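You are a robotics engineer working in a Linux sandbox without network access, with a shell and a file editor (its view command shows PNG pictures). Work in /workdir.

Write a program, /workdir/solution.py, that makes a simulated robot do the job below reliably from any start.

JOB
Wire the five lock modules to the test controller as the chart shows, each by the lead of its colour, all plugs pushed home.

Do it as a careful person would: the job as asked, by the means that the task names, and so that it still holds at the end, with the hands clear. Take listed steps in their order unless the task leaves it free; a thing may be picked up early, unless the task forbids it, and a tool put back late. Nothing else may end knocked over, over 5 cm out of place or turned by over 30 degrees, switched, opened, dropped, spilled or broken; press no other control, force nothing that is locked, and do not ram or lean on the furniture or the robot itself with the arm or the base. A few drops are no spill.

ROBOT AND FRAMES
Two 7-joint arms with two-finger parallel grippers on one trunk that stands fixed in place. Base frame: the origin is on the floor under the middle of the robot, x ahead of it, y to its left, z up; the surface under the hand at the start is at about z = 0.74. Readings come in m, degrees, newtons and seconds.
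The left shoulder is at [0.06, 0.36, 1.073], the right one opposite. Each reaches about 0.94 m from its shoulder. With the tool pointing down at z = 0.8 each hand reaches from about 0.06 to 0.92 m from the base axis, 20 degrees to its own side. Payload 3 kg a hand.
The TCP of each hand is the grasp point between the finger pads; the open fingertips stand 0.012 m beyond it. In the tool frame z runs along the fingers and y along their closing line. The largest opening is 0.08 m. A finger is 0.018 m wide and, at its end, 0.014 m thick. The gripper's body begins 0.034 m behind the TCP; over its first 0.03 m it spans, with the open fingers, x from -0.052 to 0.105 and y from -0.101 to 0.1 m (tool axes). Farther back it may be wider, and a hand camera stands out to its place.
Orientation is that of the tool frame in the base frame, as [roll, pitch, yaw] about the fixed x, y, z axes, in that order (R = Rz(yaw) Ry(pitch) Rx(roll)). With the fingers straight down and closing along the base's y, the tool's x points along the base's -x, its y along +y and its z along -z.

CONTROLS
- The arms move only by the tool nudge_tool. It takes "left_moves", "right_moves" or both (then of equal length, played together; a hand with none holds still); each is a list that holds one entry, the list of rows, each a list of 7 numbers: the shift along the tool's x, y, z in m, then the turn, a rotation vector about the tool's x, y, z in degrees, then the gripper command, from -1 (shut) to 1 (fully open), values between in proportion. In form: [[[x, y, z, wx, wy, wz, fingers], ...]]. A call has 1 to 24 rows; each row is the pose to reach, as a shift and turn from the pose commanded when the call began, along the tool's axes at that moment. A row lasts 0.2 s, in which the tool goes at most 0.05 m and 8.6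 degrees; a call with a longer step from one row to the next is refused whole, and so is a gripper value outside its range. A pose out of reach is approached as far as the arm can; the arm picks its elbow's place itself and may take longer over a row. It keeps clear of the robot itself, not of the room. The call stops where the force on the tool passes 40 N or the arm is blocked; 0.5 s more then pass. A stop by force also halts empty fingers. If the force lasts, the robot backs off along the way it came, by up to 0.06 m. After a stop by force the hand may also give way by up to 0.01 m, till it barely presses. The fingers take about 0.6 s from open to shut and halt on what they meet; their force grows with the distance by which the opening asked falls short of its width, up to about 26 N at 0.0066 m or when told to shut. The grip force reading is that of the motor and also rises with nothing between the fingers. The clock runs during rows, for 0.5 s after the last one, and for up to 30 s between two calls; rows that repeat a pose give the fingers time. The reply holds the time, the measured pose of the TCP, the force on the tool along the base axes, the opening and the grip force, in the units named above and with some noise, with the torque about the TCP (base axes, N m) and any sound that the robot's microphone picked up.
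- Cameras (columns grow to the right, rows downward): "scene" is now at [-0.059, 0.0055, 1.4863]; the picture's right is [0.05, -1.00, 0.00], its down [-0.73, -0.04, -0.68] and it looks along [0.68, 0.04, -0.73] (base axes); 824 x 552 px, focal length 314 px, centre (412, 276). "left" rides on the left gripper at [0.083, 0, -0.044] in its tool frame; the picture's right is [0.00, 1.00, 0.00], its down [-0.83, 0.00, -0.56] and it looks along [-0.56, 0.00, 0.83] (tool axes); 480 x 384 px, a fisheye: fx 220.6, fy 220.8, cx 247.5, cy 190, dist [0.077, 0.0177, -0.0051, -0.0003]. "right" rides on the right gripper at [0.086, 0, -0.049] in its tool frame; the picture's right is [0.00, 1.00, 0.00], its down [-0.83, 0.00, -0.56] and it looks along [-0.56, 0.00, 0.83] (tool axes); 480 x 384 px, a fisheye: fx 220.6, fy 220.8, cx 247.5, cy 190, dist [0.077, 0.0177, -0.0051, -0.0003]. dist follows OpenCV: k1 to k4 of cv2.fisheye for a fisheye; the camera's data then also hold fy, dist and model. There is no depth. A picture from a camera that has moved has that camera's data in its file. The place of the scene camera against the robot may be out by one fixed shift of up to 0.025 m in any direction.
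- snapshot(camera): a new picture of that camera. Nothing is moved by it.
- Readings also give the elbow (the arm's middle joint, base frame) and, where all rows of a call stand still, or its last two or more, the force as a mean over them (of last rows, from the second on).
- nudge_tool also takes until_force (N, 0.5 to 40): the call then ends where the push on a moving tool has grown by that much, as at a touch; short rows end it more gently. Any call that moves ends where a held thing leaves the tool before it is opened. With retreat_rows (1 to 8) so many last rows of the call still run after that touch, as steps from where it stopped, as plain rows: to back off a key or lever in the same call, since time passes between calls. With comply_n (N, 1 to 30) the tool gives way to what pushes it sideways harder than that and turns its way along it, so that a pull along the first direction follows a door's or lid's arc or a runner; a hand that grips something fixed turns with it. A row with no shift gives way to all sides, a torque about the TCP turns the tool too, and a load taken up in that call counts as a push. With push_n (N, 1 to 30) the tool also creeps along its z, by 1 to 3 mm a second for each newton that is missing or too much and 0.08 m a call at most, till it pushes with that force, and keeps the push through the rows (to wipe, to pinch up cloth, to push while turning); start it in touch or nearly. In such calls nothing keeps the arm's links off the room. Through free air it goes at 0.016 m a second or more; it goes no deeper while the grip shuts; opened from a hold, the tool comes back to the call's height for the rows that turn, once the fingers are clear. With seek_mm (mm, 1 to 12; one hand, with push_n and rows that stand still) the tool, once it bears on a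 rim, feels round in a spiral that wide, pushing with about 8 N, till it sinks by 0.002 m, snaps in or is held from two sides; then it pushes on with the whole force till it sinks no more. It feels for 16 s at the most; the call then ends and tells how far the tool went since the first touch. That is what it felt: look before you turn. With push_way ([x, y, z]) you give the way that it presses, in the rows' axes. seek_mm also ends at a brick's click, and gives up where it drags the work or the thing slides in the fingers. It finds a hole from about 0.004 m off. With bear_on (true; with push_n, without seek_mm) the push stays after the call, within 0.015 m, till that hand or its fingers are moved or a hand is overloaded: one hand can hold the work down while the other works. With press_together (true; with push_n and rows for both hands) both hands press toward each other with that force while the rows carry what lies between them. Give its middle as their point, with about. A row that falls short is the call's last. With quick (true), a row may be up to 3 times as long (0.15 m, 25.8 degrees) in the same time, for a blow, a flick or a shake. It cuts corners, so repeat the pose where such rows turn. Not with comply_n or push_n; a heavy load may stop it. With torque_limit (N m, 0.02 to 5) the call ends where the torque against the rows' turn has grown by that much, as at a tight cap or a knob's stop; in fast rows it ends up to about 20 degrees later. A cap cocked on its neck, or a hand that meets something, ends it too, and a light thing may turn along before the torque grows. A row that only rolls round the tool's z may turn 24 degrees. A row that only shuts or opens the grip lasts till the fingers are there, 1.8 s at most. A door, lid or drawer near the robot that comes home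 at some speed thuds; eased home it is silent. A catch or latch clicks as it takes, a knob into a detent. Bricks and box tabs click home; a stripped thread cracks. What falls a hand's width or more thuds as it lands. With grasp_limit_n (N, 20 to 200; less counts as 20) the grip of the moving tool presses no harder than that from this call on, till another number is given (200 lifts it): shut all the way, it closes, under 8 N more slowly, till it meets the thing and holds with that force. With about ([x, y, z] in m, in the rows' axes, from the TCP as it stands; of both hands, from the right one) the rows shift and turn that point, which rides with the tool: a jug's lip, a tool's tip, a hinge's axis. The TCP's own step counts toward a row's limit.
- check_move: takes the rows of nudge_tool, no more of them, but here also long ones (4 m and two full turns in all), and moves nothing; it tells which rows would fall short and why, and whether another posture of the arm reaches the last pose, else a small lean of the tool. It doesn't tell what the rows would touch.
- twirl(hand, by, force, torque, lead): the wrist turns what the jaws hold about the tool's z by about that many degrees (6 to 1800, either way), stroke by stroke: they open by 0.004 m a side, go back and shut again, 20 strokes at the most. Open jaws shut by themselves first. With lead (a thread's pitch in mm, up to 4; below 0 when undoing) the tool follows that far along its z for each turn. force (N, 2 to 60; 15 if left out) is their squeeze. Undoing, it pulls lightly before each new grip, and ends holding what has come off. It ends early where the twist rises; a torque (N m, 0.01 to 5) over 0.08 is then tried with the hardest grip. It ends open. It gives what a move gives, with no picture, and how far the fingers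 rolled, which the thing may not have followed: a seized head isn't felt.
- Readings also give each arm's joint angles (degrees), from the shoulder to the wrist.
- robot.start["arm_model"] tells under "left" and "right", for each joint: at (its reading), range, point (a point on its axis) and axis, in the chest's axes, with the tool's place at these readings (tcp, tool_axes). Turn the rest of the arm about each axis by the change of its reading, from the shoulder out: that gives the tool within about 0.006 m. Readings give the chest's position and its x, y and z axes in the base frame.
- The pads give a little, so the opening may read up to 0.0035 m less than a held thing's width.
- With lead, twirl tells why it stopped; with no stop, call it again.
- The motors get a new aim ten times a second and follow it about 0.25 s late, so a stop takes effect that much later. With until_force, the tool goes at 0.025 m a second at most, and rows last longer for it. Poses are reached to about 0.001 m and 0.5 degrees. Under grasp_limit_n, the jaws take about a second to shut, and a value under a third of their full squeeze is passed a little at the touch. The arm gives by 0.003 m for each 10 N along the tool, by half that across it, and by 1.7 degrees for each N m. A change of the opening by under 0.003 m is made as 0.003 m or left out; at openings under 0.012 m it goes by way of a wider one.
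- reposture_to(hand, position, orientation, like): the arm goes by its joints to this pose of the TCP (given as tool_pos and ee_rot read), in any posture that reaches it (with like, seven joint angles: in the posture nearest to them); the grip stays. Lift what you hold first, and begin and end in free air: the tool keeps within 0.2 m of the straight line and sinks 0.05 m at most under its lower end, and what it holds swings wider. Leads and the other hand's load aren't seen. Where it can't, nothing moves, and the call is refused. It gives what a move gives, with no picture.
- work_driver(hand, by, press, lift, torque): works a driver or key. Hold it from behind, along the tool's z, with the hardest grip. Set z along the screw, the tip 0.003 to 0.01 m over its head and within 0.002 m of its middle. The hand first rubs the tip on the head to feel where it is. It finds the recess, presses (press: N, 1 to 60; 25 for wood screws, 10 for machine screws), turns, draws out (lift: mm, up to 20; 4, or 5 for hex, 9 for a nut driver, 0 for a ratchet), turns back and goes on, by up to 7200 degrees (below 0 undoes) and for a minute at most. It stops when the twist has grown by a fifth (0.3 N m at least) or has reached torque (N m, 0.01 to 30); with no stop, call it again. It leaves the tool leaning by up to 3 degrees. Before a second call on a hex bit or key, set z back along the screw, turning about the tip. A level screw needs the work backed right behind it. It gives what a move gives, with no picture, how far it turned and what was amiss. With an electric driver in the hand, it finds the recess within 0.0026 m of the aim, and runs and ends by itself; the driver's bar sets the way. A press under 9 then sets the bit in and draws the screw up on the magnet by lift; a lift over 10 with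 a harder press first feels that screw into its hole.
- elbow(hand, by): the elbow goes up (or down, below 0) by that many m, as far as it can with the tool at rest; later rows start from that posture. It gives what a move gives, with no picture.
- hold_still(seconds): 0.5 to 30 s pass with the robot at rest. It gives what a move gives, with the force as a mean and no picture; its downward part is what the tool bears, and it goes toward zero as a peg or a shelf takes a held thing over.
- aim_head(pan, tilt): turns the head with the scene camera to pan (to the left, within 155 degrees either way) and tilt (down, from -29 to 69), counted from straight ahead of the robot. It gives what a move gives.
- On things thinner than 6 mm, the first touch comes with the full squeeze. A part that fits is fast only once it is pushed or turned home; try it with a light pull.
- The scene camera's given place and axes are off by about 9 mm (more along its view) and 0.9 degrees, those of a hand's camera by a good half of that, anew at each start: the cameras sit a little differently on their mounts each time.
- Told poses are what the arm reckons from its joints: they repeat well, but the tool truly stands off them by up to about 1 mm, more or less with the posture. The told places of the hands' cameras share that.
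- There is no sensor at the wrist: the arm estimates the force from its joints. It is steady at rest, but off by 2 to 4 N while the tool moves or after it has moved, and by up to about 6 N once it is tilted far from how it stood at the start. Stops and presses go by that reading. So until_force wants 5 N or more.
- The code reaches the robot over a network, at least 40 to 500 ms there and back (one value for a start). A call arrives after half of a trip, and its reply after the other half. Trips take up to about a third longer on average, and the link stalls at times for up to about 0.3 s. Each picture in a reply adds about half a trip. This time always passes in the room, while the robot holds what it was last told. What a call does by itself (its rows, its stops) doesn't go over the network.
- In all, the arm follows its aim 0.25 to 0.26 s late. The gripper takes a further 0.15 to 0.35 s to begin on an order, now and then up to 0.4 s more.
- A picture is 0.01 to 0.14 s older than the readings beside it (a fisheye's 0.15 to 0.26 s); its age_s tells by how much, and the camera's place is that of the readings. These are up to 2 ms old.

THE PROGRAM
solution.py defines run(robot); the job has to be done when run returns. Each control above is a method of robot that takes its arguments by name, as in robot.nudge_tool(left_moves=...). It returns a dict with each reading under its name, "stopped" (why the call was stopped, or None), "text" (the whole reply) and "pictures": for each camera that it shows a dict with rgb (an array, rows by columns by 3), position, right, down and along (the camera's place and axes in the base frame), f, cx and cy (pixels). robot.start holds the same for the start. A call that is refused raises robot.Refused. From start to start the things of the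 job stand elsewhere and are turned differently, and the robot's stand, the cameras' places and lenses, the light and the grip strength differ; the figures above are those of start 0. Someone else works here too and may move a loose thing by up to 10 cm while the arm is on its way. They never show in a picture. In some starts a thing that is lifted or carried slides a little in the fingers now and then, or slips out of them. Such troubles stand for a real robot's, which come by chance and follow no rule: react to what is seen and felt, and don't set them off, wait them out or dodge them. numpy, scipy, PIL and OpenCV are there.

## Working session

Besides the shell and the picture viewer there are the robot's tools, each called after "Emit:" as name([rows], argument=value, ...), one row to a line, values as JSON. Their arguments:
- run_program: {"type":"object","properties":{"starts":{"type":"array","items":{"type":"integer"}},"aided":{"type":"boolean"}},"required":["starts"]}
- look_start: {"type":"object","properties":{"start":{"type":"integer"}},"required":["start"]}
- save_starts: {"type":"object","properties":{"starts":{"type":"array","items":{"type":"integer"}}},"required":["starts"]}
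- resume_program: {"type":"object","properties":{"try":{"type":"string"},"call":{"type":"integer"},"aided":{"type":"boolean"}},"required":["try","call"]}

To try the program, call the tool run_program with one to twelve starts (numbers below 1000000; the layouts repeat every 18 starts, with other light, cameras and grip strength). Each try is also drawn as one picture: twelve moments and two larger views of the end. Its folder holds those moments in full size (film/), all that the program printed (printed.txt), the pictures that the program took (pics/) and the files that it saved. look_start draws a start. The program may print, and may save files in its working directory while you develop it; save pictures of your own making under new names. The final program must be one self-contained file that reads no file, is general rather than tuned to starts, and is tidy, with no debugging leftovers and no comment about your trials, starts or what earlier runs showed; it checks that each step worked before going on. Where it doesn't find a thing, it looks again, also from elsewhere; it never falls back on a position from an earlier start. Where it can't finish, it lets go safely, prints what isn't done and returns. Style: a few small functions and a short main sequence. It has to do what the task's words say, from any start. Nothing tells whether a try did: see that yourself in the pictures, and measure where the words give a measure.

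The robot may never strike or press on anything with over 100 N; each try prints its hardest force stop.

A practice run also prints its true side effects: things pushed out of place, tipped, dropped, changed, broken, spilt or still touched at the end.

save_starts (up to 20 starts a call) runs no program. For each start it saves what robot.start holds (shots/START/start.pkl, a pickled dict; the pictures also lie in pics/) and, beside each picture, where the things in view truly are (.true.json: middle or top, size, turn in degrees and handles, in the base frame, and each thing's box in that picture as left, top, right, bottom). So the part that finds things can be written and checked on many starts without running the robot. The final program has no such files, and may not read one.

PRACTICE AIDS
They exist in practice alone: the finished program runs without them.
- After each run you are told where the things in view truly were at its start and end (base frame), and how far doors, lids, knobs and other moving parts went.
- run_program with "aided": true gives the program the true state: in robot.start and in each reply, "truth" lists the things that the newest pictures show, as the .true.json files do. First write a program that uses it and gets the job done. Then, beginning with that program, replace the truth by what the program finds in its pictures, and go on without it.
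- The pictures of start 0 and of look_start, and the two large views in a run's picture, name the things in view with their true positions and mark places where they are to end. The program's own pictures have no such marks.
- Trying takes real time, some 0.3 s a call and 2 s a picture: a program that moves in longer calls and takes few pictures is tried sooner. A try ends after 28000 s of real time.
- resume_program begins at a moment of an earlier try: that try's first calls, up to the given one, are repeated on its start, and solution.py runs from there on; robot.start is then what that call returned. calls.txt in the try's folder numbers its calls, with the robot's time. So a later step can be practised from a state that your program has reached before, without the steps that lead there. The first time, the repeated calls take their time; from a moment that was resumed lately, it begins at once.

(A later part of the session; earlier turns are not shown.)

```bash
cd /workdir && sed -n 780,1123p solution.py
```

```text
def takers(cell, plug, job):
    """The hands that may take a plug to its socket. A loose lead is carried by both ends at once,
    so that it neither drags nor twists."""
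    if job.mate(plug):
        return ["left" if plug.socket == WIRING[plug.colour][0] else "right"]
    return [hand for hand in HANDS if reaches(cell, hand, at_socket(plug.socket))]


def grip_cost(cell, grip, job):
    """Grows with what lies in the fingers' way, with the work that is left, and with earlier attempts."""
    plug, others = grip.plug, job.others(grip.plug)
    (between, landing), (_, under) = (under_hand(pose, grip.opening) for pose in (grip.entry, grip.pose))
    cables = [clutter(plug.view, plug.colour, points).mean() for points in (between, landing)]
    far_side = HANDS[grip.hand] * (plug.pose[1, 3] + SOCKETS[plug.socket][0] + 0.04) < 0
    return (12 * min(cables[0], 0.12) + 1.5 * cables[1] + 3 * on_plugs(landing, others) + 0.8 * on_plugs(under, others)
            + 8 * apart(grip.entry, grip.pose) + 1.2 * (not grip.plugs_in) + 0.3 * (abs(grip.turn) == 90)
            + 0.4 * sum(job.tried[kind] for kind in grip.kinds) + cramp(cell, grip.hand, grip.pose) + 0.2 * far_side)


def best_grip(cell, plug, job, hands=tuple(HANDS)):
    """The cheapest way to take a plug, or None."""
    span, found = plug.pose[1, 3] - job.anchor(plug)[0][1, 3], []
    lies_well = plug.socket not in job.rolled and (abs(span) > 0.33 or not job.mate(plug))
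    turn_to_lay = np.copysign(90, span) - angles(plug.pose)[0]
    for (turn, entry, tilts), hand in itertools.product(GRIP_WAYS, hands):
        opening, shift = (END_OPENING if abs(turn) == 90 else SIDE_OPENING), -0.003 * (turn == 0)
        _, under = under_hand(grip_pose(plug.pose, turn, shift=shift), opening)
        tip = 0.0085 if abs(turn) == 90 else 0.005 + 0.002 * (clutter(plug.view, plug.colour, under).mean() > 0.02)
        for tilt in tilts:
            pose, start = (grip_pose(plug.pose, turn, tilt, tip, shift + s) for s in (0, entry))
            if (all(is_clear(p, opening, job.filled) and reaches(cell, hand, p) for p in (pose, start))
                    and abs(angles(pose)[0] + turn_to_lay) < 150):
                plugs_in = turn == 0 and lies_well and hand in takers(cell, plug, job)
                kinds = [(plug.socket, hand), (plug.socket, turn), (plug.socket, turn, entry)]
                grip = Grip(plug, hand, pose, start, opening, turn, kinds, plugs_in)
                found.append(grip._replace(cost=grip_cost(cell, grip, job)))
                break
    return min(found, key=lambda grip: grip.cost, default=None)


def first_things_first(grips):
    """A plug that has to be laid elsewhere is dealt with alone, before its lead is plugged in."""
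    return sorted((grip for grip in grips if not grip.plugs_in), key=lambda grip: grip.cost)[:1] or grips


def shut_in(cell, colour, job):
    """Grips on the plugs that this lead's cable would shut in against the rig."""
    left, right = (SOCKETS[name][0] for name in WIRING[colour])
    grips = [best_grip(cell, plug, job) for plug in job.loose
             if plug.colour != colour and plug.pose[0, 3] > -0.105 and right - 0.03 < plug.pose[1, 3] < left + 0.03]
    return [grip for grip in grips if grip and not grip.plugs_in and not job.tried[grip.kinds[0]]]


def best_pinch(cell, views, colour, near, job, hands=tuple(HANDS)):
    """The hand, and its pose, that takes a lead's cable where it lies free, close to that place; or None."""
    found = []
    for view in views:
        for cable in find_cable(view, colour):
            pose = grip_pose(cable, tilt=0, tip=0.0005, shift=0)
            mess = sum(clutter(view, colour, points).mean() for points in under_hand(pose, SIDE_OPENING))
            for hand in hands:
                if reaches(cell, hand, pose) and is_clear(pose, SIDE_OPENING, job.filled):
                    strain = 0.2 * cramp(cell, hand, pose) + 0.05 * stance(cell, hand, pose)[0]
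                    found.append((apart(pose, near) + mess + strain, hand, pose))
    return min(found, key=lambda pinch: pinch[0])[1:] if found else None


def free_spots(cell, grip, held, job):
    """Poses of the hand that lay its plug ready for a side grip, with the lead drawn out so that
    its twist doesn't roll the plug over; the best first."""
    plug, spots = grip.plug, []
    give = 0.08 if job.mate(plug) else 0.02
    drag_cost = 10 if any(old.colour == plug.colour and old.socket != plug.socket for old in job.spots) else 3
    (anchor, length), hands = job.anchor(plug), takers(cell, plug, job)
    for x, y in grid(np.arange(-0.204, -0.12, 0.011), np.arange(-0.45, 0.451, 0.01)).reshape(-1, 2):
        heading = np.degrees(np.arctan2(y - anchor[1, 3], x - anchor[0, 3]))
        spot = frame((x, y, plug.pose[2, 3]), np.clip(heading, -90, 90))
        pose, slack = spot @ inv(held), length - apart(spot, anchor)
        if -give < slack < 0.25 and reaches(cell, grip.hand, pose) and is_clear(pose, END_OPENING, job.filled):
            bed, room = (carry(spot, flat(np.arange(-a, a, 0.002), np.arange(-b, b, 0.002), -0.002))
                         for a, b in ((0.022, 0.012), (0.035, 0.034)))
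            mess = 8 * clutter(plug.view, plug.colour, bed).mean() + 3 * clutter(plug.view, plug.colour, room).mean()
            retake = grip_pose(frame((x, y, 0), heading))
            strain = min((cramp(cell, hand, retake) for hand in hands if reaches(cell, hand, retake)), default=1)
            used = sum(old.socket == plug.socket and apart(old.pose, spot) < 0.04 for old in job.spots)
            spots.append((mess + 3 * on_plugs(room, job.others(plug)) + 3 * apart(spot, plug.pose)
                          + max(20 * (slack - 0.012), -drag_cost * slack, 0) + 3 * strain + used, pose))
    return [pose for _, pose in sorted(spots, key=lambda spot: spot[0])]


# ---------------------------------------------------------------- handling

CARRY_Z, MAX_STEPS = 0.07, 70


def aside(hand, *ys):
    """Where an idle hand waits while the other works at those places."""
    side = HANDS[hand]
    return frame((-0.06, side * (0.45 + max(0, *(side * y for y in ys))), 0.2), 0, -15)


def look_closely(cell, grips, job):
    """The grips as planned anew from just above their plugs; none if a plug isn't there."""
    poses = {hand: aside(hand, grips[0].pose[1, 3]) for hand in HANDS}
    for grip in grips:
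        x, y = grip.plug.pose[:2, 3]
        poses[grip.hand] = frame((min(x, -0.03), y, 0.10), angles(grip.pose)[0], 4)
    if not cell.travel(poses):
        return []
    anew = []
    for grip in grips:
        x, y = grip.plug.pose[:2, 3]
        view = cell.look(grip.hand)
        seen = find_plugs(view, grip.plug.colour, (x - 0.045, x + 0.045), (y - 0.045, y + 0.045), 0.0005)
        seen = [plug._replace(socket=grip.plug.socket) for plug in seen if apart(plug.pose, grip.plug.pose) < 0.025]
        if not (seen and (new := best_grip(cell, seen[0], job, [grip.hand]))):
            return []
        anew.append(new._replace(plugs_in=new.plugs_in and grip.plugs_in))
    return first_things_first(anew)


def seize(cell, grip, job):
    """Closes the fingers on a plug; gives its pose in the hand, or None if their width is wrong."""
    hand, plug = grip.hand, grip.plug
    cell.fingers[hand] = grip.opening
    if not cell.move({hand: [raised(grip.entry, 0.05), raised(grip.entry, 0.016)]}, step=0.03):
        return None
    cell.move({hand: [grip.entry, grip.pose]}, step=0.003, until_force=10)
    if not cell.is_at(hand, grip.pose):
        return None
    if abs(grip.turn) == 90:
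        cell.grip(hand, BODY[0] + 0.003)
    width, here = cell.grip(hand, 0.0), cell.pose(hand)
    if not (0.024 < width < 0.037 if abs(grip.turn) == 90 else 0.0095 < width < 0.018):
        return None
    lies_flat = abs(grip.turn) == 90 or 0.0136 < width < 0.0154
    if grip.plugs_in and not lies_flat and SOCKETS[plug.socket][1] == "flat":
        job.rolled.add(plug.socket)
        return None
    level = frame((*here[:2, 3], BODY[2 if lies_flat else 1] / 2), angles(here)[0])
    centre = carry(level, (carry(inv(level), plug.pose[:3, 3])[0], 0, 0))
    return inv(here) @ frame(centre, angles(here)[0] - grip.turn)


def lower(cell, poses):
    """Brings the hands slowly down to these poses, or till they touch."""
    cell.move({hand: [raised(pose, 0.001)] for hand, pose in poses.items()}, step=0.003, until_force=8)


def lift(cell, grips):
    """Lifts the held plugs; one with another lead across its pin is first drawn out from under that.
    If one is caught or slips out, they are set down again; whether they are up."""
    paths = {}
    for grip in grips:
        here, plug = cell.pose(grip.hand), grip.plug
        pin = carry(plug.pose, flat(np.arange(0.004, 0.04, 0.002), np.arange(-0.01, 0.0101, 0.002), 0))
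        if clutter(plug.view, plug.colour, pin).mean() > 0.04:
            here = frame((0, 0, 0.003) - 0.03 * plug.pose[:3, 0]) @ here
        paths[grip.hand] = [here, at_height(here, 0.045)]
    if cell.move(paths, step=0.012, until_force=20):
        return True
    kept = [grip for grip in grips if cell.holds(grip.hand)]
    lower(cell, {grip.hand: at_height(cell.pose(grip.hand), grip.pose[2, 3]) for grip in kept})
    return False


def lay(cell, poses):
    """Sets the held plugs down with the hands at these poses; whether they got there."""
    paths = {hand: [at_height(cell.pose(hand), CARRY_Z), at_height(pose, CARRY_Z), raised(pose, 0.015)]
             for hand, pose in poses.items()}
    if not (cell.can_follow(paths) and cell.move(paths, step=0.03)):
        return False
    lower(cell, poses)
    return True


def put_down(cell, grips, held, job):
    """Puts a whole lead back as it lay, or a single plug at a free spot."""
    grips = [grip for grip in grips if cell.holds(grip.hand)]
    if len(grips) == 2 and lay(cell, {grip.hand: grip.pose for grip in grips}):
        return
    for grip in grips:
        for pose in [*free_spots(cell, grip, held[grip.hand], job)[:60:10], grip.pose]:
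            if not cell.holds(grip.hand) or lay(cell, {grip.hand: pose}):
                break
        job.laid(grip.plug, cell.pose(grip.hand) @ held[grip.hand])


def let_go(cell, hands):
    """Opens the fingers a little and draws the hands up and away from the rig."""
    paths = {}
    for hand in hands:
        if cell.fingers[hand] == 0:
            cell.grip(hand, max(cell.width(hand) + 0.009, SIDE_OPENING))
        here = cell.pose(hand)
        clear = frame((min(here[0, 3] - 0.005, -0.06), here[1, 3], max(here[2, 3], 0.11)), *angles(here))
        paths[hand] = [frame((-0.004, 0, 0.025)) @ here, clear]
    cell.move(paths)


def press(cell, hand):
    """Pushes firmly, feels round if the plug doesn't snap in, then eases off."""
    cell.push(hand, 30, 1.6)
    if "snap" not in cell.sounds and cell.holds(hand):
        cell.push(hand, 30, 0.4, seek_mm=2)
    cell.push(hand, 6, 1.0)


def plug_in(cell, grip, held, job):
    """Carries the held plug to its socket and pushes it home; whether it snapped in. The other hand
    makes way, or brings the lead's other end along."""
    def before(gap, drop=0.0):
        return frame(socket - (BODY[0] / 2 + gap, 0, drop)) @ inv(held)

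    hand, name = grip.hand, grip.plug.socket
    other, = HANDS.keys() - {hand}
    socket, pin = socket_at(name), PIN[SOCKETS[name][1]]
    waiting = frame((-0.075, socket[1] + 0.35 * HANDS[other], CARRY_Z), 45 * HANDS[other], SIDE_TILT)
    paths = {hand: [at_height(cell.pose(hand), CARRY_Z), at_height(before(0.05), CARRY_Z), before(0.032, 0.003)],
             other: [at_height(cell.pose(other), CARRY_Z), waiting] if cell.holds(other) else [aside(other, socket[1])]}
    if not (reaches(cell, hand, before(0)) and cell.can_follow({**paths, hand: [*paths[hand], before(0)]})
            and cell.move(paths, step=0.03) and cell.holds(hand)):
        return False
    view = cell.look(hand)
    seen = find_socket(view, name, 0.004)
    socket = socket if seen is None else seen
    height = BODY[2] if cell.width(hand) > 0.013 else BODY[1]
    held = inv(cell.pose(hand)) @ fit_held(view, COLOUR[name], cell.pose(hand) @ held, height)
    cell.heard("snap")
    if cell.move({hand: [before(pin + 0.004)]}, step=0.006) and cell.holds(hand):
        cell.push(hand, 10, 1.4)
        if job.tried[name] or cell.pose(hand)[0, 3] < before(pin + 0.001)[0, 3]:
            cell.push(hand, 30, 0.4, seek_mm=4)
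        press(cell, hand)
        job.tried[name] += 1
    if cell.heard("snap"):
        return True
    cell.move({hand: [before(0.032)]}, step=0.006)
    return False


def move_plugs(cell, planned, job):
    """Takes plugs to their sockets or else to better places on the table; whether they could be taken."""
    grips, held = look_closely(cell, planned, job), {}
    for grip in grips:
        if (pose := seize(cell, grip, job)) is None:
            break
        held[grip.hand] = pose
    for grip in grips[len(held):][:1] or grips or planned:
        job.tried.update(grip.kinds)
    taken = bool(grips) and len(held) == len(grips)
    if taken and lift(cell, grips):
        for grip in grips:
            if not (grip.plugs_in and cell.holds(grip.hand) and plug_in(cell, grip, held[grip.hand], job)):
                break
            job.plugged(grip.plug)
            let_go(cell, [grip.hand])
        put_down(cell, grips, held, job)
    if hands := [grip.hand for grip in grips if grip.plug.socket not in job.home]:
        let_go(cell, hands)
    return taken


def press_home(cell, name, job):
    """Takes hold of a plug that sticks in its socket and pushes it home; whether that worked."""
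    pose = at_socket(name)
    hand, idle = sorted(HANDS, key=lambda hand: stance(cell, hand, pose)[0])
    job.tried[name, "press"] += 1
    cell.fingers[hand] = 0.03
    if (cell.travel({hand: frame((-0.04, 0, 0.05)) @ pose, idle: aside(idle, pose[1, 3])})
            and cell.move({hand: [raised(pose, 0.025)]}) and cell.move({hand: [pose]}, step=0.003, until_force=10)
            and cell.grip(hand, 0.0) > 0.008):
        press(cell, hand)
        if cell.heard("snap") or cell.pose(hand)[0, 3] > pose[0, 3] - 0.002:
            job.home.add(name)
    let_go(cell, [hand])
    return name in job.home


def draw_out(cell, name, job):
    """Draws a plug that can't be seen or can't be taken into the open by its cable; whether it got hold of that."""
    colour, lost = COLOUR[name], job.places[name]
    if all(plug.socket != name for plug in job.loose):
        cables = [cable for view in job.views for cable in find_cable(view, colour)]
        over_edge = [cable for cable in cables if cable[0, 3] < TABLE_EDGE + 0.012]
        lost = min(over_edge, key=lambda cable: apart(cable, lost), default=lost)
    if not (pinch := best_pinch(cell, job.views, colour, lost, job)):
        return False
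    hand, pose = pinch
    other, = HANDS.keys() - {hand}
    if not (cell.travel({hand: raised(pose, 0.09), other: aside(other, pose[1, 3])})
            and (pinch := best_pinch(cell, [cell.look(hand)], colour, pose, job, [hand]))):
        return False
    pose = pinch[1]
    cell.move({hand: [raised(pose, 0.05), raised(pose, 0.016)]}, step=0.03)
    cell.move({hand: [pose]}, step=0.003, until_force=8)
    if caught := cell.is_at(hand, pose) and 0.001 < cell.grip(hand, 0.0) < 0.008:
        x, z, along = (-0.16, 0.22, 0.1) if lost[0, 3] < TABLE_EDGE + 0.02 else (-0.2, 0.04, 0.05)
        above = frame((x, pose[1, 3], z), angles(pose)[0])
        goal = frame((0, -along if name == WIRING[colour][0] else along, 0.025 - z)) @ above
        cell.move({hand: [at_height(pose, z), above, goal]}, step=0.01, until_force=9)
    let_go(cell, [hand])
    return caught


def advance(cell, job):
    """Does the next piece of work; whether it got hold of anything."""
    if job.filled - job.home:
        return press_home(cell, min(job.filled - job.home), job)
    colour = job.next_lead()
    grips = [grip for plug in job.ends(colour) if (grip := best_grip(cell, plug, job))]
    if stuck := set(WIRING[colour]) - job.filled - {grip.plug.socket for grip in grips}:
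        if job.misses < 2:
            return False
        if draw_out(cell, sorted(stuck)[job.tried[colour] % len(stuck)], job):
            return True
    if all(grip.plugs_in for grip in grips):
        grips = shut_in(cell, colour, job) or grips
    return bool(grips) and move_plugs(cell, first_things_first(grips), job)


def wire(cell, job):
    """Looks, moves a lead or a plug, and looks again, till all are home."""
    for _ in range(MAX_STEPS):
        survey(cell, job)
        if len(job.home) == len(SOCKETS):
            return
        job.misses = 0 if advance(cell, job) else job.misses + 1
    raise GiveUp("too many attempts")


# ---------------------------------------------------------------- the job

def run(robot):
    cell, job = Cell(robot), Progress()
    try:
        calibrate(cell)
        wire(cell, job)
        print("All five leads are plugged in.")
    except (GiveUp, robot.Refused) as reason:
        let_go(cell, HANDS)
        print(f"Stopped: {reason}. Not plugged in: {', '.join(sorted(SOCKETS.keys() - job.home))}.")
```

```bash
cd /workdir && ls runs/033_start201/pics | head -20; ls runs/033_start201/pics | wc -l; cat runs/033_start201/pics/$(ls runs/033_start201/pics | grep json | sed -n 10p); for d in runs/033_* runs/034_*; do echo $d; awk '{c=$4; if(c=="nudge_tool")printf "n"; else if(c=="snapshot")printf "S"; else if(c=="check_move")printf "c"; else if(c=="reposture_to")printf "R"; else printf "[%s]", c} END{print ""}' $d/calls.txt; done; awk 'NF>4' runs/03[34]_*/calls.txt | head
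```

```text
000_left.json
000_left.png
000_right.json
000_right.png
000_scene.json
000_scene.png
003_left.json
003_left.png
004_right.json
004_right.png
006_left.json
006_left.png
007_right.json
007_right.png
010_left.json
010_left.png
011_right.json
011_right.png
013_left.json
013_left.png
154
{"position": [0.4295, 0.1085, 0.8185], "right": [0.0004, 1.0, -0.0022], "down": [0.4804, 0.0018, 0.877], "along": [0.877, -0.0014, -0.4804], "f": 220.6, "cx": 247.5, "cy": 190.0, "fy": 220.8, "dist": [0.077, 0.0177, -0.0051, -0.0003], "model": "fisheye", "age_s": 0.206}runs/033_start200
nSSnSSnSSnSSnSSnSSnSnnnnncnnnnnSSnSnnnnncnnnnnSSnSSnnnnnnncnSnnnnnnncnSnnnnnnnSSnSnnnnncnnnnnSSnSSnnnnnnncnSnnnnnncnSnnnnnnnSSnSSnnnnnnncnSnnnnnncnSnnnnnnnSSnSSnnnnnnncnSnnnnnncnSnnnnnnnSSnSSnnnnnnncnSnnnnnncnSnnnnnnnSS
runs/033_start201
nSSnSSnSSnSSnSSnSSnSnnnnncnnnnnnRnSSnSnnnnncnnnnnSSnSnnnncnnnnnSSnSSnnnnncnnnnnSSnSnnnncnnnnnSSnSnnnncnnnnnSSnSnnnncnnnnnSSnSnnnncnnnnnSSnSSnnnnnnncnSnnnnnncnSnnnnnnnnRnSSnSnnnnncnnnnnSSnSSnnnnnnncnSnnnnnncnSnnnnnnnSSnSSnnnnnnncnSnnnnnncnSnnnnnnnSSnSSnnnnnnncnSnnnnnncnSnnnnnnnnRnSSnSSnnnSSnSSnnnnnnncnSnnnnnncnSnnnnnnnRnRnSS
runs/033_start202
nSSnSSnSSnSSnSSnSSnSnnnnncnnnnnSSnSnnnnncnnnnnnRnSSnSSnnnnnnncnSnnnnnncnSnnnnnnnSSnSnnnnncnnnnnSSnSnnnnncnnnnnSSnSSnnnnnnncnSnnnnnncnSnnnnnnnSSnSSnnnnnnncnSnnnnnncnSnnnnnnnnSSnSSnnnnnnncnSnnnnnncnSnnnnnnnSSnSSnnnnnnncnSnnnnnncnSnnnnnnnnRnSSnnnnnnnnnnSS
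runs/033_start203
nSSnSSnSSnSSnSSnSSnSnnnnncnnnnnSSnSnnnnncnnnnnSSnSSnnnnnnncnSnnnnnncnSnnnnnnnSSnSnnnncnnnnnSSnSnnnnncnnnnnSSnSSnnnnnnncnSnnnnnncnSnnnnnnnSSnSSnnnnnnncnSnnnnnncnSnnnnnnnSSnSSnnnnnnncnSnnnnnncnSnnnnnnnSSnSSnnnnnnncnSnnnnnncnSnnnnnnnSS
runs/033_start204
nSSnSSnSSnSSnSSnSSnSnnnnncnnnnnSSnSnnnnncnnnnnSSnSSnnnnnnncnSnnnnnncnSnnnnnnnSSnSSnnnnnnncnSnnnnnncnSnnnnnnnSSnSSnnnnnnncnSnnnnnncnSnnnnnnnnSSnSSnnnnnnncnSnnnnnncnSnnnnnnnSSnSSnnnnnnncnSnnnnnncnSnnnnnnnSS
runs/033_start205
nSSnSSnSSnSSnSSnSSnSnnnnncnnnnnSSnSnnnnncnnnnnSSnSSnnnnnnncnSnnnnnncnSnnnnnnnnSSnSnnnnncnnnnnSSnSnnnnncnnnnnSSnSSnnnnnnncnSnnnnnncnSnnnnnnnSSnSnnnnncnnnnnSSnSSnnnnnnncnSnnnnnncnSnnnnnnnSSnSSnnnnnnncnSnnnnnnncnSnnnnnnnSSnSSnnnnnnncnSnnnnnncnSnnnnnnnSS
runs/033_start206
nSSnSSnSSnSSnSSnSSnSnnnnncnnnnnSSnSnnnnncnnnnnSSnSSnnnnnnncnSnnnnnncnSnnnnnnnSSnSnnnncnnnnnSSnSSnnnnnnncnSnnnnnncnSnnnnnnnSSnSSnnnnnnncnSnnnnnncnSnnnnnnnSSnSSnnnnnnncnSnnnnnncnSnnnnnnnSSnSSnnnnnnncnSnnnnnncnSnnnnnnnSS
runs/033_start207
nSSnSSnSSnSSnSSnSSnSnnnnncnnnnnSSnSnnnnncnnnnnSSnSSnnnnnnncnSnnnnnncnSnnnnnnnnRnSSnSnnnnncnnnnnnRnSSnSSnnnnnnncnSnnnnnncnSnnnnnnnSSnSSnnnnnnncnSnnnnnncnSnnnnnnnSSnSSnnnnnnncnSnnnnnncnSnnnnnnnSSnSSnnnnnnncnSnnnnnncnSnnnnnnnnRnSS
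runs/033_start208
nSSnSSnSSnSSnSSnSSnSnnnnncnnnnnSSnSnnnnncnnnnnSSnSSnnnnnnncnSnnnnnncnSnnnnnnnSSnSnnnnncnnnnnSSnSSnnnnnnncnSnnnnnncnSnnnnnnnSSnSSnnnnnnncnSnnnnnnncnSnnnnnnnSSnSSnnnnnnncnSnnnnnnncnSnnnnnnnSSnSSnnnnnnncnSnnnnnncnSnnnnnnnnRnSS
runs/034_start209
nSSnSSnSSnSSnSSnSSnSnnnnncnnnnnSSnSnnnnncnnnnnSSnSnnnnncnnnnnSSnSSnnnnnnncnSnnnnnncnSnnnnnnnSSnSSnnnnnnncnSnnnnnnncnnnnnSSnSnnnncnSnnnnnnnSSnSnnnncnnnnnSSnSSnnnnnnncnSnnnnnncnSnnnnnnnSSnSSnnnnnnncnSnnnnnncnSnnnnnnnSSnSSnnnnnnncnSnnnnnncnSnnnnnnnSS
runs/034_start210
nSSnSSnSSnSSnSSnSSnSnnnnncnnnnnSSnSnnnnncnnnnnSSnSSnnnnnnnnSSnSSnnnnnnncnSnnnnnncnSnnnnnnnSSnSnnnnncnnnnnSSnSnnnnncnnnnnSSnSSnnnnnnncnSnnnnnncnSnnnnnnnSSnSSnnnnnnncnSnnnnnncnSnnnnnnnSSnSSnnnnnnncnSnnnnnncnSnnnnnnnSSnSSnnnnnnncnSnnnnnncnSnnnnnnnSS
runs/034_start211
nSSnSSnSSnSSnSSnSSnSnnnnncnnnnnSSnSnnnnncnnnnnSSnSSnnnnnnncnSnnnnnncnSnnnnnnnnSSnSnnnnncnnnnnSSnSnnnnncnnnnnSSnSSnnnnnnncnSnnnnnncnSnnnnnnnSSnSSnnnnnnncnSnnnnnncnSnnnnnnnSSnSnnnnncnnnnnSSnSSnnnnnnncnSnnnnnncnSnnnnnnnnSSnSSnnnnnnncnSnnnnnncnSnnnnnnnSS
runs/034_start212
nSSnSSnSSnSSnSSnRnRnSSnSnnnnncnnnnnSSnSnnnnncnnnnnSSnSSnnnnnnncnSnnnnnncnSnnnnnnnSSnSnnnncnnnnnSSnSSnnnnnnncnSnnnnnncnSnnnnnnnnSSnSSnnnnnnncnSnnnnnncnSnnnnnnnSSnSnnnncnnnnnSSnSSnnnnnnncnSnnnnnncnSnnnnnnnRnRnSSnSSnnnnnnncnSnnnnnncnSnnnnnnnRnRnSS
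runs/034_start213
nSSnSSnSSnSSnSSnSSnSnnnnncnnnnnSSnSnnnnncnnnnnSSnSSnnnnnnncnSnnnnnncnSnnnnnnnSSnSnnnnncnnnnnSSnSnnnnncnnnnnSSnSSnnnnnnncnSnnnnnncnSnnnnnnnSSnSnnnncnnnnnSSnSSnnnnnnncnSnnnnnncnSnnnnnnnSSnSSnnnnnnncnSnnnnnncnSnnnnnnnSSnSSnnnnnnncnSnnnnnncnSnnnnnnnSS
runs/034_start214
nSSnSSnSSnSSnSSnSSnSnnnnncnnnnnSSnSnnnnncnnnnnSSnSSnnnnnnncnSnnnnnncnSnnnnnnnSSnSnnnnncnnnnnSSnSnnnnncnnnnnSSnSnnnnncnnnnnSSnSSnnnnnnncnSnnnnnncnSnnnnnnnSSnSSnnnnnnncnSnnnnnncnSnnnnnnnSSnSSnnnnnnncnSnnnnnncnSnnnnnnnSSnSSnnnnnnncnSnnnnnncnSnnnnnnnSSnnnnnnnnnnSSnnnnnnnnnnSS
runs/034_start215
nSSnSSnSSnSSnSSnSSnSnnnnncnnnnnSSnSnnnnncnnnnSSnSSnnnnnnncnSnnnnnncnSnnnnnnnnSSnSnnnncnnnnnSSnSnnnnncnnnnnSSnSSnnnnnnncnSnnnnnncnSnnnnnnnSSnSSnnnnnnncnSnnnnnncnSnnnnnnnSSnSSnnnnnnncnSnnnnnncnSnnnnnnnSSnSSnnnnnnncnSnnnnnncnSnnnnnnnSS
runs/034_start216
nSSnSSnSSnSSnSSnSSnSnnnnncnnnnnSSnSnnnnncnnnnnSSnSSnnnnnnncnSnnnnnncnSnnnnnnnSSnSnnnnncnnnnnSSnSnnnncnnnnnSSnSSnnnnnnncnSnnnnnncnSnnnnnnnSSnSSnnnnnnncnSnnnnnncnSnnnnnnnnSSnSSnnnnnnncnSnnnnnncnSnnnnnnnSSnSSnnnnnnncnSnnnnnncnSnnnnnnnSS
runs/034_start217
nSSnSSnSSnSSnSSnSSnSnnnnncnnnnnSSnSnnnnncnnnnnSSnSSnnnnnnncnSnnnnnncnSnnnnnnnSSnSnnnncnnnnnSSnSnnnnncnnnnnSSnSSnnnnnnncnSnnnnnncnSnnnnnnnSSnSSnnnnnnncnSnnnnnncnSnnnnnnnSSnSSnnnnnnncnSnnnnnncnSnnnnnnnSSnSSnnnnnnncnSnnnnnncnSnnnnnnnRnRnSS
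```

```bash
cd /workdir && python3 - <<'E'
import glob,re
for d in sorted(glob.glob('runs/03[34]_*')):
    L=[l.split() for l in open(d+'/calls.txt')]
    s=''.join({'nudge_tool':'n','snapshot':'S','check_move':'c','reposture_to':'R'}[l[3]] for l in L)
    # steps begin after the survey's pair of snapshots
    i=18; out=[]
    pats=[r'n(?:nRn|RnRn|Rn|R)*?Snnnnn?cnnnnn(?:nRn|RnRn|Rn)?SS', r'nSSnnnnnnncnSnnnnnnn?cnSnnnnnnnn?(?:RnRn|Rn)?SS']
    m=re.match(r'(?:nSS){5}n(?:Rn)*SS',s); i=m.end()
    while i<len(s):
        for p in pats:
            m=re.match(p,s[i:])
            if m: i+=m.end(); break
        else:
            m=re.match(r'(?:nSS?)?[ncR]+(?:S[ncR]+)*?SS',s[i:])
            out.append((i+1,i+m.end(),m.group()))
            i+=m.end()
    if out:
        print(d)
        for a,b,g in out:
            print('   ',a,b,g)
            print('      ',' '.join(f"{L[k][0]}{s[k]}:{float(L[k][1])-float(L[k-1][1]):.1f}" for k in range(a-1,b)))
E
```

```text
runs/033_start201
    66 81 nSSnnnnncnnnnnSS
       66n:6.0 67S:0.3 68S:0.5 69n:6.3 70n:0.8 71n:1.9 72n:1.2 73n:2.7 74c:0.4 75n:1.9 76n:1.6 77n:1.8 78n:1.1 79n:3.2 80S:0.3 81S:0.3
    283 290 nSSnnnSS
       283n:4.0 284S:0.3 285S:0.5 286n:1.0 287n:1.8 288n:3.2 289S:0.3 290S:0.4
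runs/033_start202
    241 252 nnnnnnnnnnSS
       241n:3.1 242n:2.0 243n:2.6 244n:1.5 245n:2.5 246n:17.0 247n:1.9 248n:1.9 249n:1.5 250n:2.8 251S:0.6 252S:0.8
runs/034_start209
    95 122 nSSnnnnnnncnSnnnnnnncnnnnnSS
       95n:4.6 96S:0.3 97S:0.5 98n:1.5 99n:2.5 100n:1.2 101n:1.5 102n:2.0 103n:1.0 104n:2.6 105c:0.1 106n:3.3 107S:0.3 108n:1.5 109n:1.9 110n:2.2 111n:3.8 112n:1.6 113n:2.0 114n:1.3 115c:0.4 116n:2.4 117n:1.5 118n:1.5 119n:1.2 120n:2.9 121S:0.3 122S:0.3
    123 140 nSnnnncnSnnnnnnnSS
       123n:5.0 124S:0.3 125n:2.3 126n:1.9 127n:1.2 128n:1.8 129c:0.0 130n:3.9 131S:0.3 132n:1.5 133n:1.9 134n:2.2 135n:1.5 136n:1.4 137n:1.3 138n:2.5 139S:0.3 140S:0.4
runs/034_start210
    49 61 nSSnnnnnnnnSS
       49n:5.2 50S:0.6 51S:0.9 52n:2.1 53n:2.3 54n:1.5 55n:1.8 56n:3.9 57n:1.5 58n:1.7 59n:3.3 60S:0.6 61S:0.8
runs/034_start214
    249 260 nnnnnnnnnnSS
       249n:3.3 250n:1.5 251n:3.3 252n:1.5 253n:2.5 254n:17.0 255n:1.9 256n:2.1 257n:1.5 258n:3.2 259S:0.5 260S:0.8
    261 272 nnnnnnnnnnSS
       261n:3.4 262n:2.0 263n:2.6 264n:1.7 265n:2.4 266n:17.1 267n:1.8 268n:1.9 269n:1.5 270n:3.2 271S:0.6 272S:0.7
runs/034_start215
    34 47 nSnnnnncnnnnSS
       34n:3.8 35S:0.4 36n:1.6 37n:2.1 38n:1.0 39n:1.3 40n:1.7 41c:0.6 42n:2.0 43n:1.2 44n:1.4 45n:2.6 46S:0.4 47S:0.5
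```

```bash
cd /workdir && cmp solution.py final_v1.py && cat > solution.py <<'E'
def run(robot):
    s = robot.start
    print("stopped:", s.get("stopped"), "| heard:", s.get("heard"))
    for k in ("left_grip_width", "right_grip_width", "left_tool_pos", "right_tool_pos", "left_force", "right_force"):
        print(k, s.get(k))
    print(s.get("text", "")[:300])
    for cam in ("left", "right"):
        robot.snapshot(camera=cam)
E
echo probe in place
```

```text
probe in place
```

Emit:
resume_program(try="034_start215", call=42)

```text
start 215: the program ran to its end; ended at 62 s after 2 calls; force stops 0; side effects: none; picture: runs/035_start215/film.png
truly, at the start (base frame, m): white lead middle [0.626, -0.136, 0.742]; white plug middle [0.62, 0.124, 0.746], turned 1.0 degrees; white plug middle [0.629, -0.396, 0.746], turned -179.0 degrees; red lead middle [0.52, -0.032, 0.742]; red plug middle [0.505, 0.228, 0.746], turned 3.0 degrees; red plug middle [0.53, -0.293, 0.746], turned -177.0 degrees; blue lead middle [0.705, -0.064, 0.742]; blue plug middle [0.707, 0.197, 0.746], turned -1.0 degrees; blue plug middle [0.7, -0.324, 0.746], turned 179.0 degrees; green lead middle [0.572, -0.043, 0.742]; green plug middle [0.555, 0.219, 0.746], turned 3.0 degrees; green plug middle [0.586, -0.306, 0.746], turned -177.0 degrees; yellow lead middle [0.655, 0.043, 0.742]; yellow plug middle [0.649, 0.303, 0.746], turned 1.0 degrees; yellow plug middle [0.658, -0.218, 0.746], turned -179.0 degrees
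truly, at the end (base frame, m): white lead middle [0.626, -0.136, 0.742]; white plug middle [0.62, 0.124, 0.746], turned 1.0 degrees; white plug middle [0.629, -0.396, 0.746], turned -179.0 degrees; red lead middle [0.52, -0.032, 0.742]; red plug middle [0.505, 0.228, 0.746], turned 3.0 degrees; red plug middle [0.53, -0.293, 0.746], turned -177.0 degrees; blue lead middle [0.602, -0.087, 0.745]; blue plug middle [0.605, 0.173, 0.746], turned 2.0 degrees; blue plug middle [0.588, -0.346, 0.749], turned 180.0 degrees; green lead middle [0.572, -0.043, 0.742]; green plug middle [0.555, 0.219, 0.746], turned 3.0 degrees; green plug middle [0.586, -0.306, 0.746], turned -175.0 degrees; yellow lead middle [0.655, 0.043, 0.742]; yellow plug middle [0.649, 0.303, 0.746], turned 1.0 degrees; yellow plug middle [0.658, -0.218, 0.746], turned -179.0 degrees; wiring chart middle [0.983, -0.06, 0.923], turned -88.0 degrees
stopped: stopped in row 7 (left hand): the held thing left the tool; the commanded pose is now the measured one | heard: None
left_grip_width 0.0
right_grip_width 0.0238
left_tool_pos [0.6145, 0.1778, 0.7761]
right_tool_pos [0.6842, -0.4632, 0.9402]
left_force [-2.5, 0.5, 0.4]
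right_force [0.3, -0.3, 0.4]
time: 61.1
left_tool_pos: [0.6145, 0.1778, 0.7761]
left_ee_rot: [180.0, 12.2, 176.8]
left_force: [-2.5, 0.5, 0.4]
left_wrist_torque: [-0.11, -0.33, -0.06]
left_grip_width: 0.0
left_grip_force: 27.9
left_joint angles: [18.3, 33.5, -1.2, 125.6, -14.1, 9.4, 27.8]
left_elbow: [0.2911, 0.2849, 1.2911]
ri
```

Emit:
resume_program(try="034_start210", call=56)

```text
start 210: the program ran to its end; ended at 103 s after 2 calls; force stops 0; side effects: rig blue lead a is still touched; rig green lead b is still touched; picture: runs/036_start210/film.png
truly, at the start (base frame, m): white lead middle [0.634, -0.102, 0.742]; white plug middle [0.627, 0.158, 0.746], turned 1.0 degrees; white plug middle [0.637, -0.363, 0.746], turned -179.0 degrees; red lead middle [0.543, -0.05, 0.742]; red plug middle [0.543, 0.21, 0.746], turned 0.0 degrees; red plug middle [0.54, -0.311, 0.746], turned 180.0 degrees; blue lead middle [0.7, -0.064, 0.742]; blue plug middle [0.693, 0.196, 0.746], turned 1.0 degrees; blue plug middle [0.703, -0.325, 0.746], turned -179.0 degrees; green lead middle [0.598, 0.004, 0.742]; green plug middle [0.613, 0.266, 0.746], turned -3.0 degrees; green plug middle [0.58, -0.258, 0.746], turned 177.0 degrees; yellow lead middle [0.658, 0.003, 0.742]; yellow plug middle [0.652, 0.264, 0.746], turned 1.0 degrees; yellow plug middle [0.66, -0.257, 0.746], turned -179.0 degrees
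truly, at the end (base frame, m): white lead middle [0.634, -0.102, 0.742]; white plug middle [0.627, 0.158, 0.746], turned 1.0 degrees; white plug middle [0.637, -0.363, 0.746], turned -179.0 degrees; red lead middle [0.543, -0.05, 0.742]; red plug middle [0.543, 0.21, 0.746], turned 0.0 degrees; red plug middle [0.54, -0.311, 0.746], turned 180.0 degrees; blue lead middle [0.593, 0.01, 0.744]; blue plug middle [0.563, 0.268, 0.746], turned 1.0 degrees; blue plug middle [0.605, -0.248, 0.746], turned 175.0 degrees; green lead middle [0.601, 0.011, 0.742]; green plug middle [0.613, 0.269, 0.746], turned -4.0 degrees; green plug middle [0.578, -0.243, 0.746], turned -179.0 degrees; yellow lead middle [0.658, 0.003, 0.742]; yellow plug middle [0.652, 0.264, 0.746], turned 1.0 degrees; yellow plug middle [0.66, -0.257, 0.746], turned -179.0 degrees
stopped: stopped in row 15 (right hand): the force on the tool changed by as much as was asked; the commanded pose now lies on the row's line, as far along as the tool got | heard: None
left_grip_width 0.0149
right_grip_width 0.0238
left_tool_pos [0.563, 0.2617, 0.757]
right_tool_pos [0.6048, -0.2614, 0.7613]
left_force [1.1, 0.8, -1.0]
right_force [-0.3, -0.8, 4.9]
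time: 101.8
left_tool_pos: [0.563, 0.2617, 0.757]
left_ee_rot: [180.0, 12.1, -89.2]
left_force: [1.1, 0.8, -1.0]
left_wrist_torque: [0.09, 0.03, -0.1]
left_grip_width: 0.0149
left_grip_force: 32.2
left_joint angles: [40.2, 33.9, -24.4, 130.2, 5.0, 22.6, 105.1]
left_elbow: [0.264, 0.232, 1.293]
right
```

Emit:
resume_program(try="034_start209", call=114)

```text
start 209: the program ran to its end; ended at 167 s after 2 calls; force stops 0; side effects: rig white lead b is still touched; picture: runs/037_start209/film.png
truly, at the start (base frame, m): white lead middle [0.633, -0.066, 0.743]; white plug middle [0.654, 0.193, 0.75], turned -12.0 degrees; white plug middle [0.632, -0.326, 0.746], turned -179.0 degrees; red lead middle [0.513, 0.089, 0.742]; red plug middle [0.51, 0.35, 0.746], turned 0.0 degrees; red plug middle [0.512, -0.171, 0.746], turned -180.0 degrees; blue lead middle [0.684, 0.046, 0.742]; blue plug middle [0.684, 0.306, 0.746], turned 0.0 degrees; blue plug middle [0.68, -0.215, 0.746], turned 180.0 degrees; green lead middle [0.604, 0.161, 0.742]; green plug middle [0.655, 0.412, 0.746], turned -4.0 degrees; green plug middle [0.575, -0.096, 0.746], turned 178.0 degrees; yellow lead middle [0.622, 0.074, 0.743]; yellow plug middle [0.618, 0.325, 0.746], turned 15.0 degrees; yellow plug middle [0.59, -0.182, 0.746], turned 174.0 degrees
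truly, at the end (base frame, m): white lead middle [0.599, 0.181, 0.761]; white plug middle [0.73, 0.336, 0.776], turned -91.0 degrees; white plug middle [0.673, -0.017, 0.799], turned -135.0 degrees; red lead middle [0.513, 0.089, 0.742]; red plug middle [0.51, 0.35, 0.746], turned 0.0 degrees; red plug middle [0.512, -0.171, 0.746], turned -180.0 degrees; blue lead middle [0.599, 0.144, 0.757]; blue plug middle [0.73, 0.246, 0.775], turned -90.0 degrees; blue plug middle [0.73, 0.046, 0.776], turned -90.0 degrees; green lead middle [0.603, 0.161, 0.742]; green plug middle [0.655, 0.412, 0.746], turned -4.0 degrees; green plug middle [0.575, -0.096, 0.746], turned 178.0 degrees; yellow lead middle [0.622, 0.074, 0.743]; yellow plug middle [0.618, 0.325, 0.746], turned 16.0 degrees; yellow plug middle [0.59, -0.182, 0.746], turned 174.0 degrees; wiring chart middle [0.986, 0.084, 0.923], turned -85.0 degrees
stopped: None | heard: None
left_grip_width 0.0238
right_grip_width 0.0149
left_tool_pos [0.687, 0.3363, 0.8493]
right_tool_pos [0.6697, -0.0138, 0.8089]
left_force [1.2, 0.3, 2.6]
right_force [-0.2, -0.3, 0.8]
time: 166.8
left_tool_pos: [0.687, 0.3363, 0.8493]
left_ee_rot: [-179.5, 12.1, 177.7]
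left_force: [1.2, 0.3, 2.6]
left_wrist_torque: [-0.13, 0.19, -0.14]
left_grip_width: 0.0238
left_grip_force: 0.0
left_joint angles: [-2.3, 28.2, 4.2, 119.4, -3.6, 20.4, 2.1]
left_elbow: [0.2821, 0.363, 1.3131]
righ
```

Emit:
resume_program(try="034_start214", call=248)

```text
start 214: the program ran to its end; ended at 440 s after 2 calls; force stops 0; side effects: none; picture: runs/038_start214/film.png
truly, at the start (base frame, m): white lead middle [0.669, -0.116, 0.743]; white plug middle [0.655, 0.145, 0.746], turned 3.0 degrees; white plug middle [0.68, -0.376, 0.746], turned -177.0 degrees; red lead middle [0.502, -0.056, 0.742]; red plug middle [0.483, 0.204, 0.746], turned 4.0 degrees; red plug middle [0.517, -0.316, 0.746], turned -176.0 degrees; blue lead middle [0.593, -0.031, 0.742]; blue plug middle [0.577, 0.229, 0.746], turned 3.0 degrees; blue plug middle [0.605, -0.291, 0.746], turned -177.0 degrees; green lead middle [0.539, 0.135, 0.742]; green plug middle [0.538, 0.398, 0.746], turned 0.0 degrees; green plug middle [0.537, -0.128, 0.746], turned -180.0 degrees; yellow lead middle [0.621, 0.081, 0.742]; yellow plug middle [0.623, 0.341, 0.746], turned -2.0 degrees; yellow plug middle [0.641, -0.179, 0.746], turned -168.0 degrees
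truly, at the end (base frame, m): white lead middle [0.559, 0.15, 0.754]; white plug middle [0.68, 0.286, 0.776], turned -90.0 degrees; white plug middle [0.68, 0.08, 0.775], turned -89.0 degrees; red lead middle [0.556, 0.005, 0.754]; red plug middle [0.681, 0.122, 0.776], turned -90.0 degrees; red plug middle [0.681, -0.12, 0.776], turned -90.0 degrees; blue lead middle [0.608, 0.033, 0.755]; blue plug middle [0.68, 0.196, 0.776], turned -90.0 degrees; blue plug middle [0.68, -0.004, 0.775], turned -89.0 degrees; green lead middle [0.568, -0.077, 0.756]; green plug middle [0.683, -0.046, 0.776], turned -90.0 degrees; green plug middle [0.683, -0.203, 0.776], turned -90.0 degrees; yellow lead middle [0.606, -0.098, 0.754]; yellow plug middle [0.681, 0.038, 0.776], turned -90.0 degrees; yellow plug middle [0.681, -0.286, 0.776], turned -90.0 degrees; wiring chart middle [0.89, 0.053, 0.923], turned -88.0 degrees
stopped: None | heard: None
left_grip_width 0.0238
right_grip_width 0.0238
left_tool_pos [0.5948, 0.217, 0.9502]
right_tool_pos [0.5947, -0.1837, 0.9498]
left_force [1.1, -0.3, -0.6]
right_force [0.1, 0.2, 0.7]
taken
```

Emit:
resume_program(try="033_start201", call=286)

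```text
start 201: the program ran to its end; ended at 457 s after 2 calls; force stops 0; side effects: none; picture: runs/039_start201/film.png
truly, at the start (base frame, m): white lead middle [0.462, -0.034, 0.743]; white plug middle [0.473, 0.226, 0.746], turned -3.0 degrees; white plug middle [0.445, -0.293, 0.746], turned 178.0 degrees; red lead middle [0.421, 0.08, 0.742]; red plug middle [0.463, 0.334, 0.746], turned -1.0 degrees; red plug middle [0.375, -0.174, 0.746], turned 170.0 degrees; blue lead middle [0.535, 0.007, 0.742]; blue plug middle [0.548, 0.267, 0.746], turned -3.0 degrees; blue plug middle [0.519, -0.253, 0.746], turned 177.0 degrees; green lead middle [0.419, -0.021, 0.743]; green plug middle [0.433, 0.242, 0.746], turned -3.0 degrees; green plug middle [0.402, -0.282, 0.746], turned -179.0 degrees; yellow lead middle [0.449, 0.042, 0.743]; yellow plug middle [0.507, 0.294, 0.746], turned -10.0 degrees; yellow plug middle [0.436, -0.214, 0.746], turned -170.0 degrees; wiring chart middle [0.82, -0.045, 0.923], turned -85.0 degrees
truly, at the end (base frame, m): white lead middle [0.493, 0.173, 0.757]; white plug middle [0.58, 0.336, 0.776], turned -90.0 degrees; white plug middle [0.581, 0.13, 0.776], turned -90.0 degrees; red lead middle [0.455, 0.051, 0.753]; red plug middle [0.581, 0.172, 0.776], turned -90.0 degrees; red plug middle [0.581, -0.07, 0.776], turned -90.0 degrees; blue lead middle [0.482, 0.105, 0.754]; blue plug middle [0.58, 0.246, 0.776], turned -89.0 degrees; blue plug middle [0.58, 0.046, 0.776], turned -90.0 degrees; green lead middle [0.425, -0.02, 0.744]; green plug middle [0.434, 0.242, 0.746], turned 1.0 degrees; green plug middle [0.402, -0.281, 0.746], turned 174.0 degrees; yellow lead middle [0.503, -0.039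, 0.757]; yellow plug middle [0.581, 0.088, 0.776], turned -90.0 degrees; yellow plug middle [0.581, -0.236, 0.776], turned -90.0 degrees
stopped: None | heard: None
left_grip_width 0.0237
right_grip_width 0.0238
left_tool_pos [0.4337, 0.2393, 0.841]
right_tool_pos [0.4036, -0.2762, 0.8399]
left_force [1.3, -1.2, 1.1]
right_force [-0.5, 0.2, 0.4]
time: 457.0
left_tool_pos: [0.4337, 0.2393, 0.841]
left_ee_rot: [-180.0, 4.0, -89.0]
left_force: [1.3, -1.2, 1.1]
left_wrist_torque: [0.03, 0.27, 0.03]
left_grip_width: 0.0237
left_grip_force: 0.1
left_joint angles: [15.2, 3.6, 2.4, 156.5, -10.9, 21.6, 118.8]
left_elbow: [0.157, 0.3298, 1.383]
right
```

Emit:
resume_program(try="033_start202", call=240)

```text
start 202: the program ran to its end; ended at 453 s after 2 calls; force stops 0; side effects: none; picture: runs/040_start202/film.png
truly, at the start (base frame, m): white lead middle [0.459, -0.063, 0.742]; white plug middle [0.448, 0.197, 0.746], turned 2.0 degrees; white plug middle [0.466, -0.323, 0.746], turned -178.0 degrees; red lead middle [0.398, -0.068, 0.742]; red plug middle [0.385, 0.193, 0.746], turned 3.0 degrees; red plug middle [0.409, -0.328, 0.746], turned -177.0 degrees; blue lead middle [0.555, -0.039, 0.742]; blue plug middle [0.555, 0.221, 0.746], turned 0.0 degrees; blue plug middle [0.553, -0.3, 0.746], turned 180.0 degrees; green lead middle [0.42, 0.154, 0.742]; green plug middle [0.422, 0.417, 0.746], turned -1.0 degrees; green plug middle [0.414, -0.109, 0.746], turned 179.0 degrees; yellow lead middle [0.514, 0.004, 0.742]; yellow plug middle [0.521, 0.264, 0.746], turned -2.0 degrees; yellow plug middle [0.503, -0.257, 0.746], turned 178.0 degrees; wiring chart middle [0.795, -0.048, 0.923], turned -88.0 degrees
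truly, at the end (base frame, m): white lead middle [0.465, 0.145, 0.754]; white plug middle [0.58, 0.286, 0.776], turned -90.0 degrees; white plug middle [0.58, 0.08, 0.776], turned -89.0 degrees; red lead middle [0.456, 0.009, 0.754]; red plug middle [0.581, 0.122, 0.776], turned -90.0 degrees; red plug middle [0.581, -0.12, 0.775], turned -90.0 degrees; blue lead middle [0.462, 0.086, 0.76]; blue plug middle [0.58, 0.196, 0.776], turned -90.0 degrees; blue plug middle [0.58, -0.004, 0.776], turned -90.0 degrees; green lead middle [0.469, -0.075, 0.757]; green plug middle [0.583, -0.046, 0.776], turned -90.0 degrees; green plug middle [0.583, -0.203, 0.776], turned -90.0 degrees; yellow lead middle [0.47, -0.119, 0.754]; yellow plug middle [0.581, 0.038, 0.776], turned -90.0 degrees; yellow plug middle [0.581, -0.286, 0.776], turned -90.0 degrees; wiring chart middle [0.795, -0.048, 0.923], turned -88.0 degrees
stopped: None | heard: None
left_grip_width 0.0238
right_grip_width 0.0238
left_tool_pos [0.4952, 0.2174, 0.9502]
right_tool_pos [0.4946, -0.182, 0.9499]
left_force [-0.6, 0.9, -1.5]
right_force [-0.2, -0.1, -0.1]
taken
```

```bash
cd /workdir && cp solution.py probe_resume.py && cp final_v1.py solution.py && md5sum solution.py runs/033_start200/solution.py runs/034_start217/solution.py && wc -l solution.py && cat runs/039_start201/printed.txt | head -12 && sed -n 283,290p runs/033_start201/calls.txt && sed -n 105,124p runs/034_start209/calls.txt && ls runs/037_start209/pics runs/035_start215/pics | tail -30
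```

```text
0e770d3957501c482916d0a43acd2932  solution.py
0e770d3957501c482916d0a43acd2932  runs/033_start200/solution.py
0e770d3957501c482916d0a43acd2932  runs/034_start217/solution.py
1123 solution.py
stopped: None | heard: None
left_grip_width 0.0237
right_grip_width 0.0238
left_tool_pos [0.4337, 0.2393, 0.841]
right_tool_pos [0.4036, -0.2762, 0.8399]
left_force [1.3, -1.2, 1.1]
right_force [-0.5, 0.2, 0.4]
time: 457.0
left_tool_pos: [0.4337, 0.2393, 0.841]
left_ee_rot: [-180.0, 4.0, -89.0]
left_force: [1.3, -1.2, 1.1]
left_wrist_torque: [0.03, 0.27, 0.03]
283 455.2 s nudge_tool
284 455.5 s snapshot
285 456.0 s snapshot
286 457.0 s nudge_tool
287 458.8 s nudge_tool
288 462.0 s nudge_tool
289 462.3 s snapshot
290 462.7 s snapshot
105 148.9 s check_move
106 152.2 s nudge_tool
107 152.5 s snapshot
108 154.0 s nudge_tool
109 155.9 s nudge_tool
110 158.1 s nudge_tool
111 161.9 s nudge_tool
112 163.5 s nudge_tool
113 165.5 s nudge_tool
114 166.8 s nudge_tool
115 167.2 s check_move
116 169.6 s nudge_tool
117 171.1 s nudge_tool
118 172.6 s nudge_tool
119 173.8 s nudge_tool
120 176.7 s nudge_tool
121 177.0 s snapshot
122 177.3 s snapshot
123 182.3 s nudge_tool
124 182.6 s snapshot
runs/035_start215/pics:
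054_left.json
054_left.png
055_right.json
055_right.png

runs/037_start209/pics:
141_left.json
141_left.png
142_right.json
142_right.png
```

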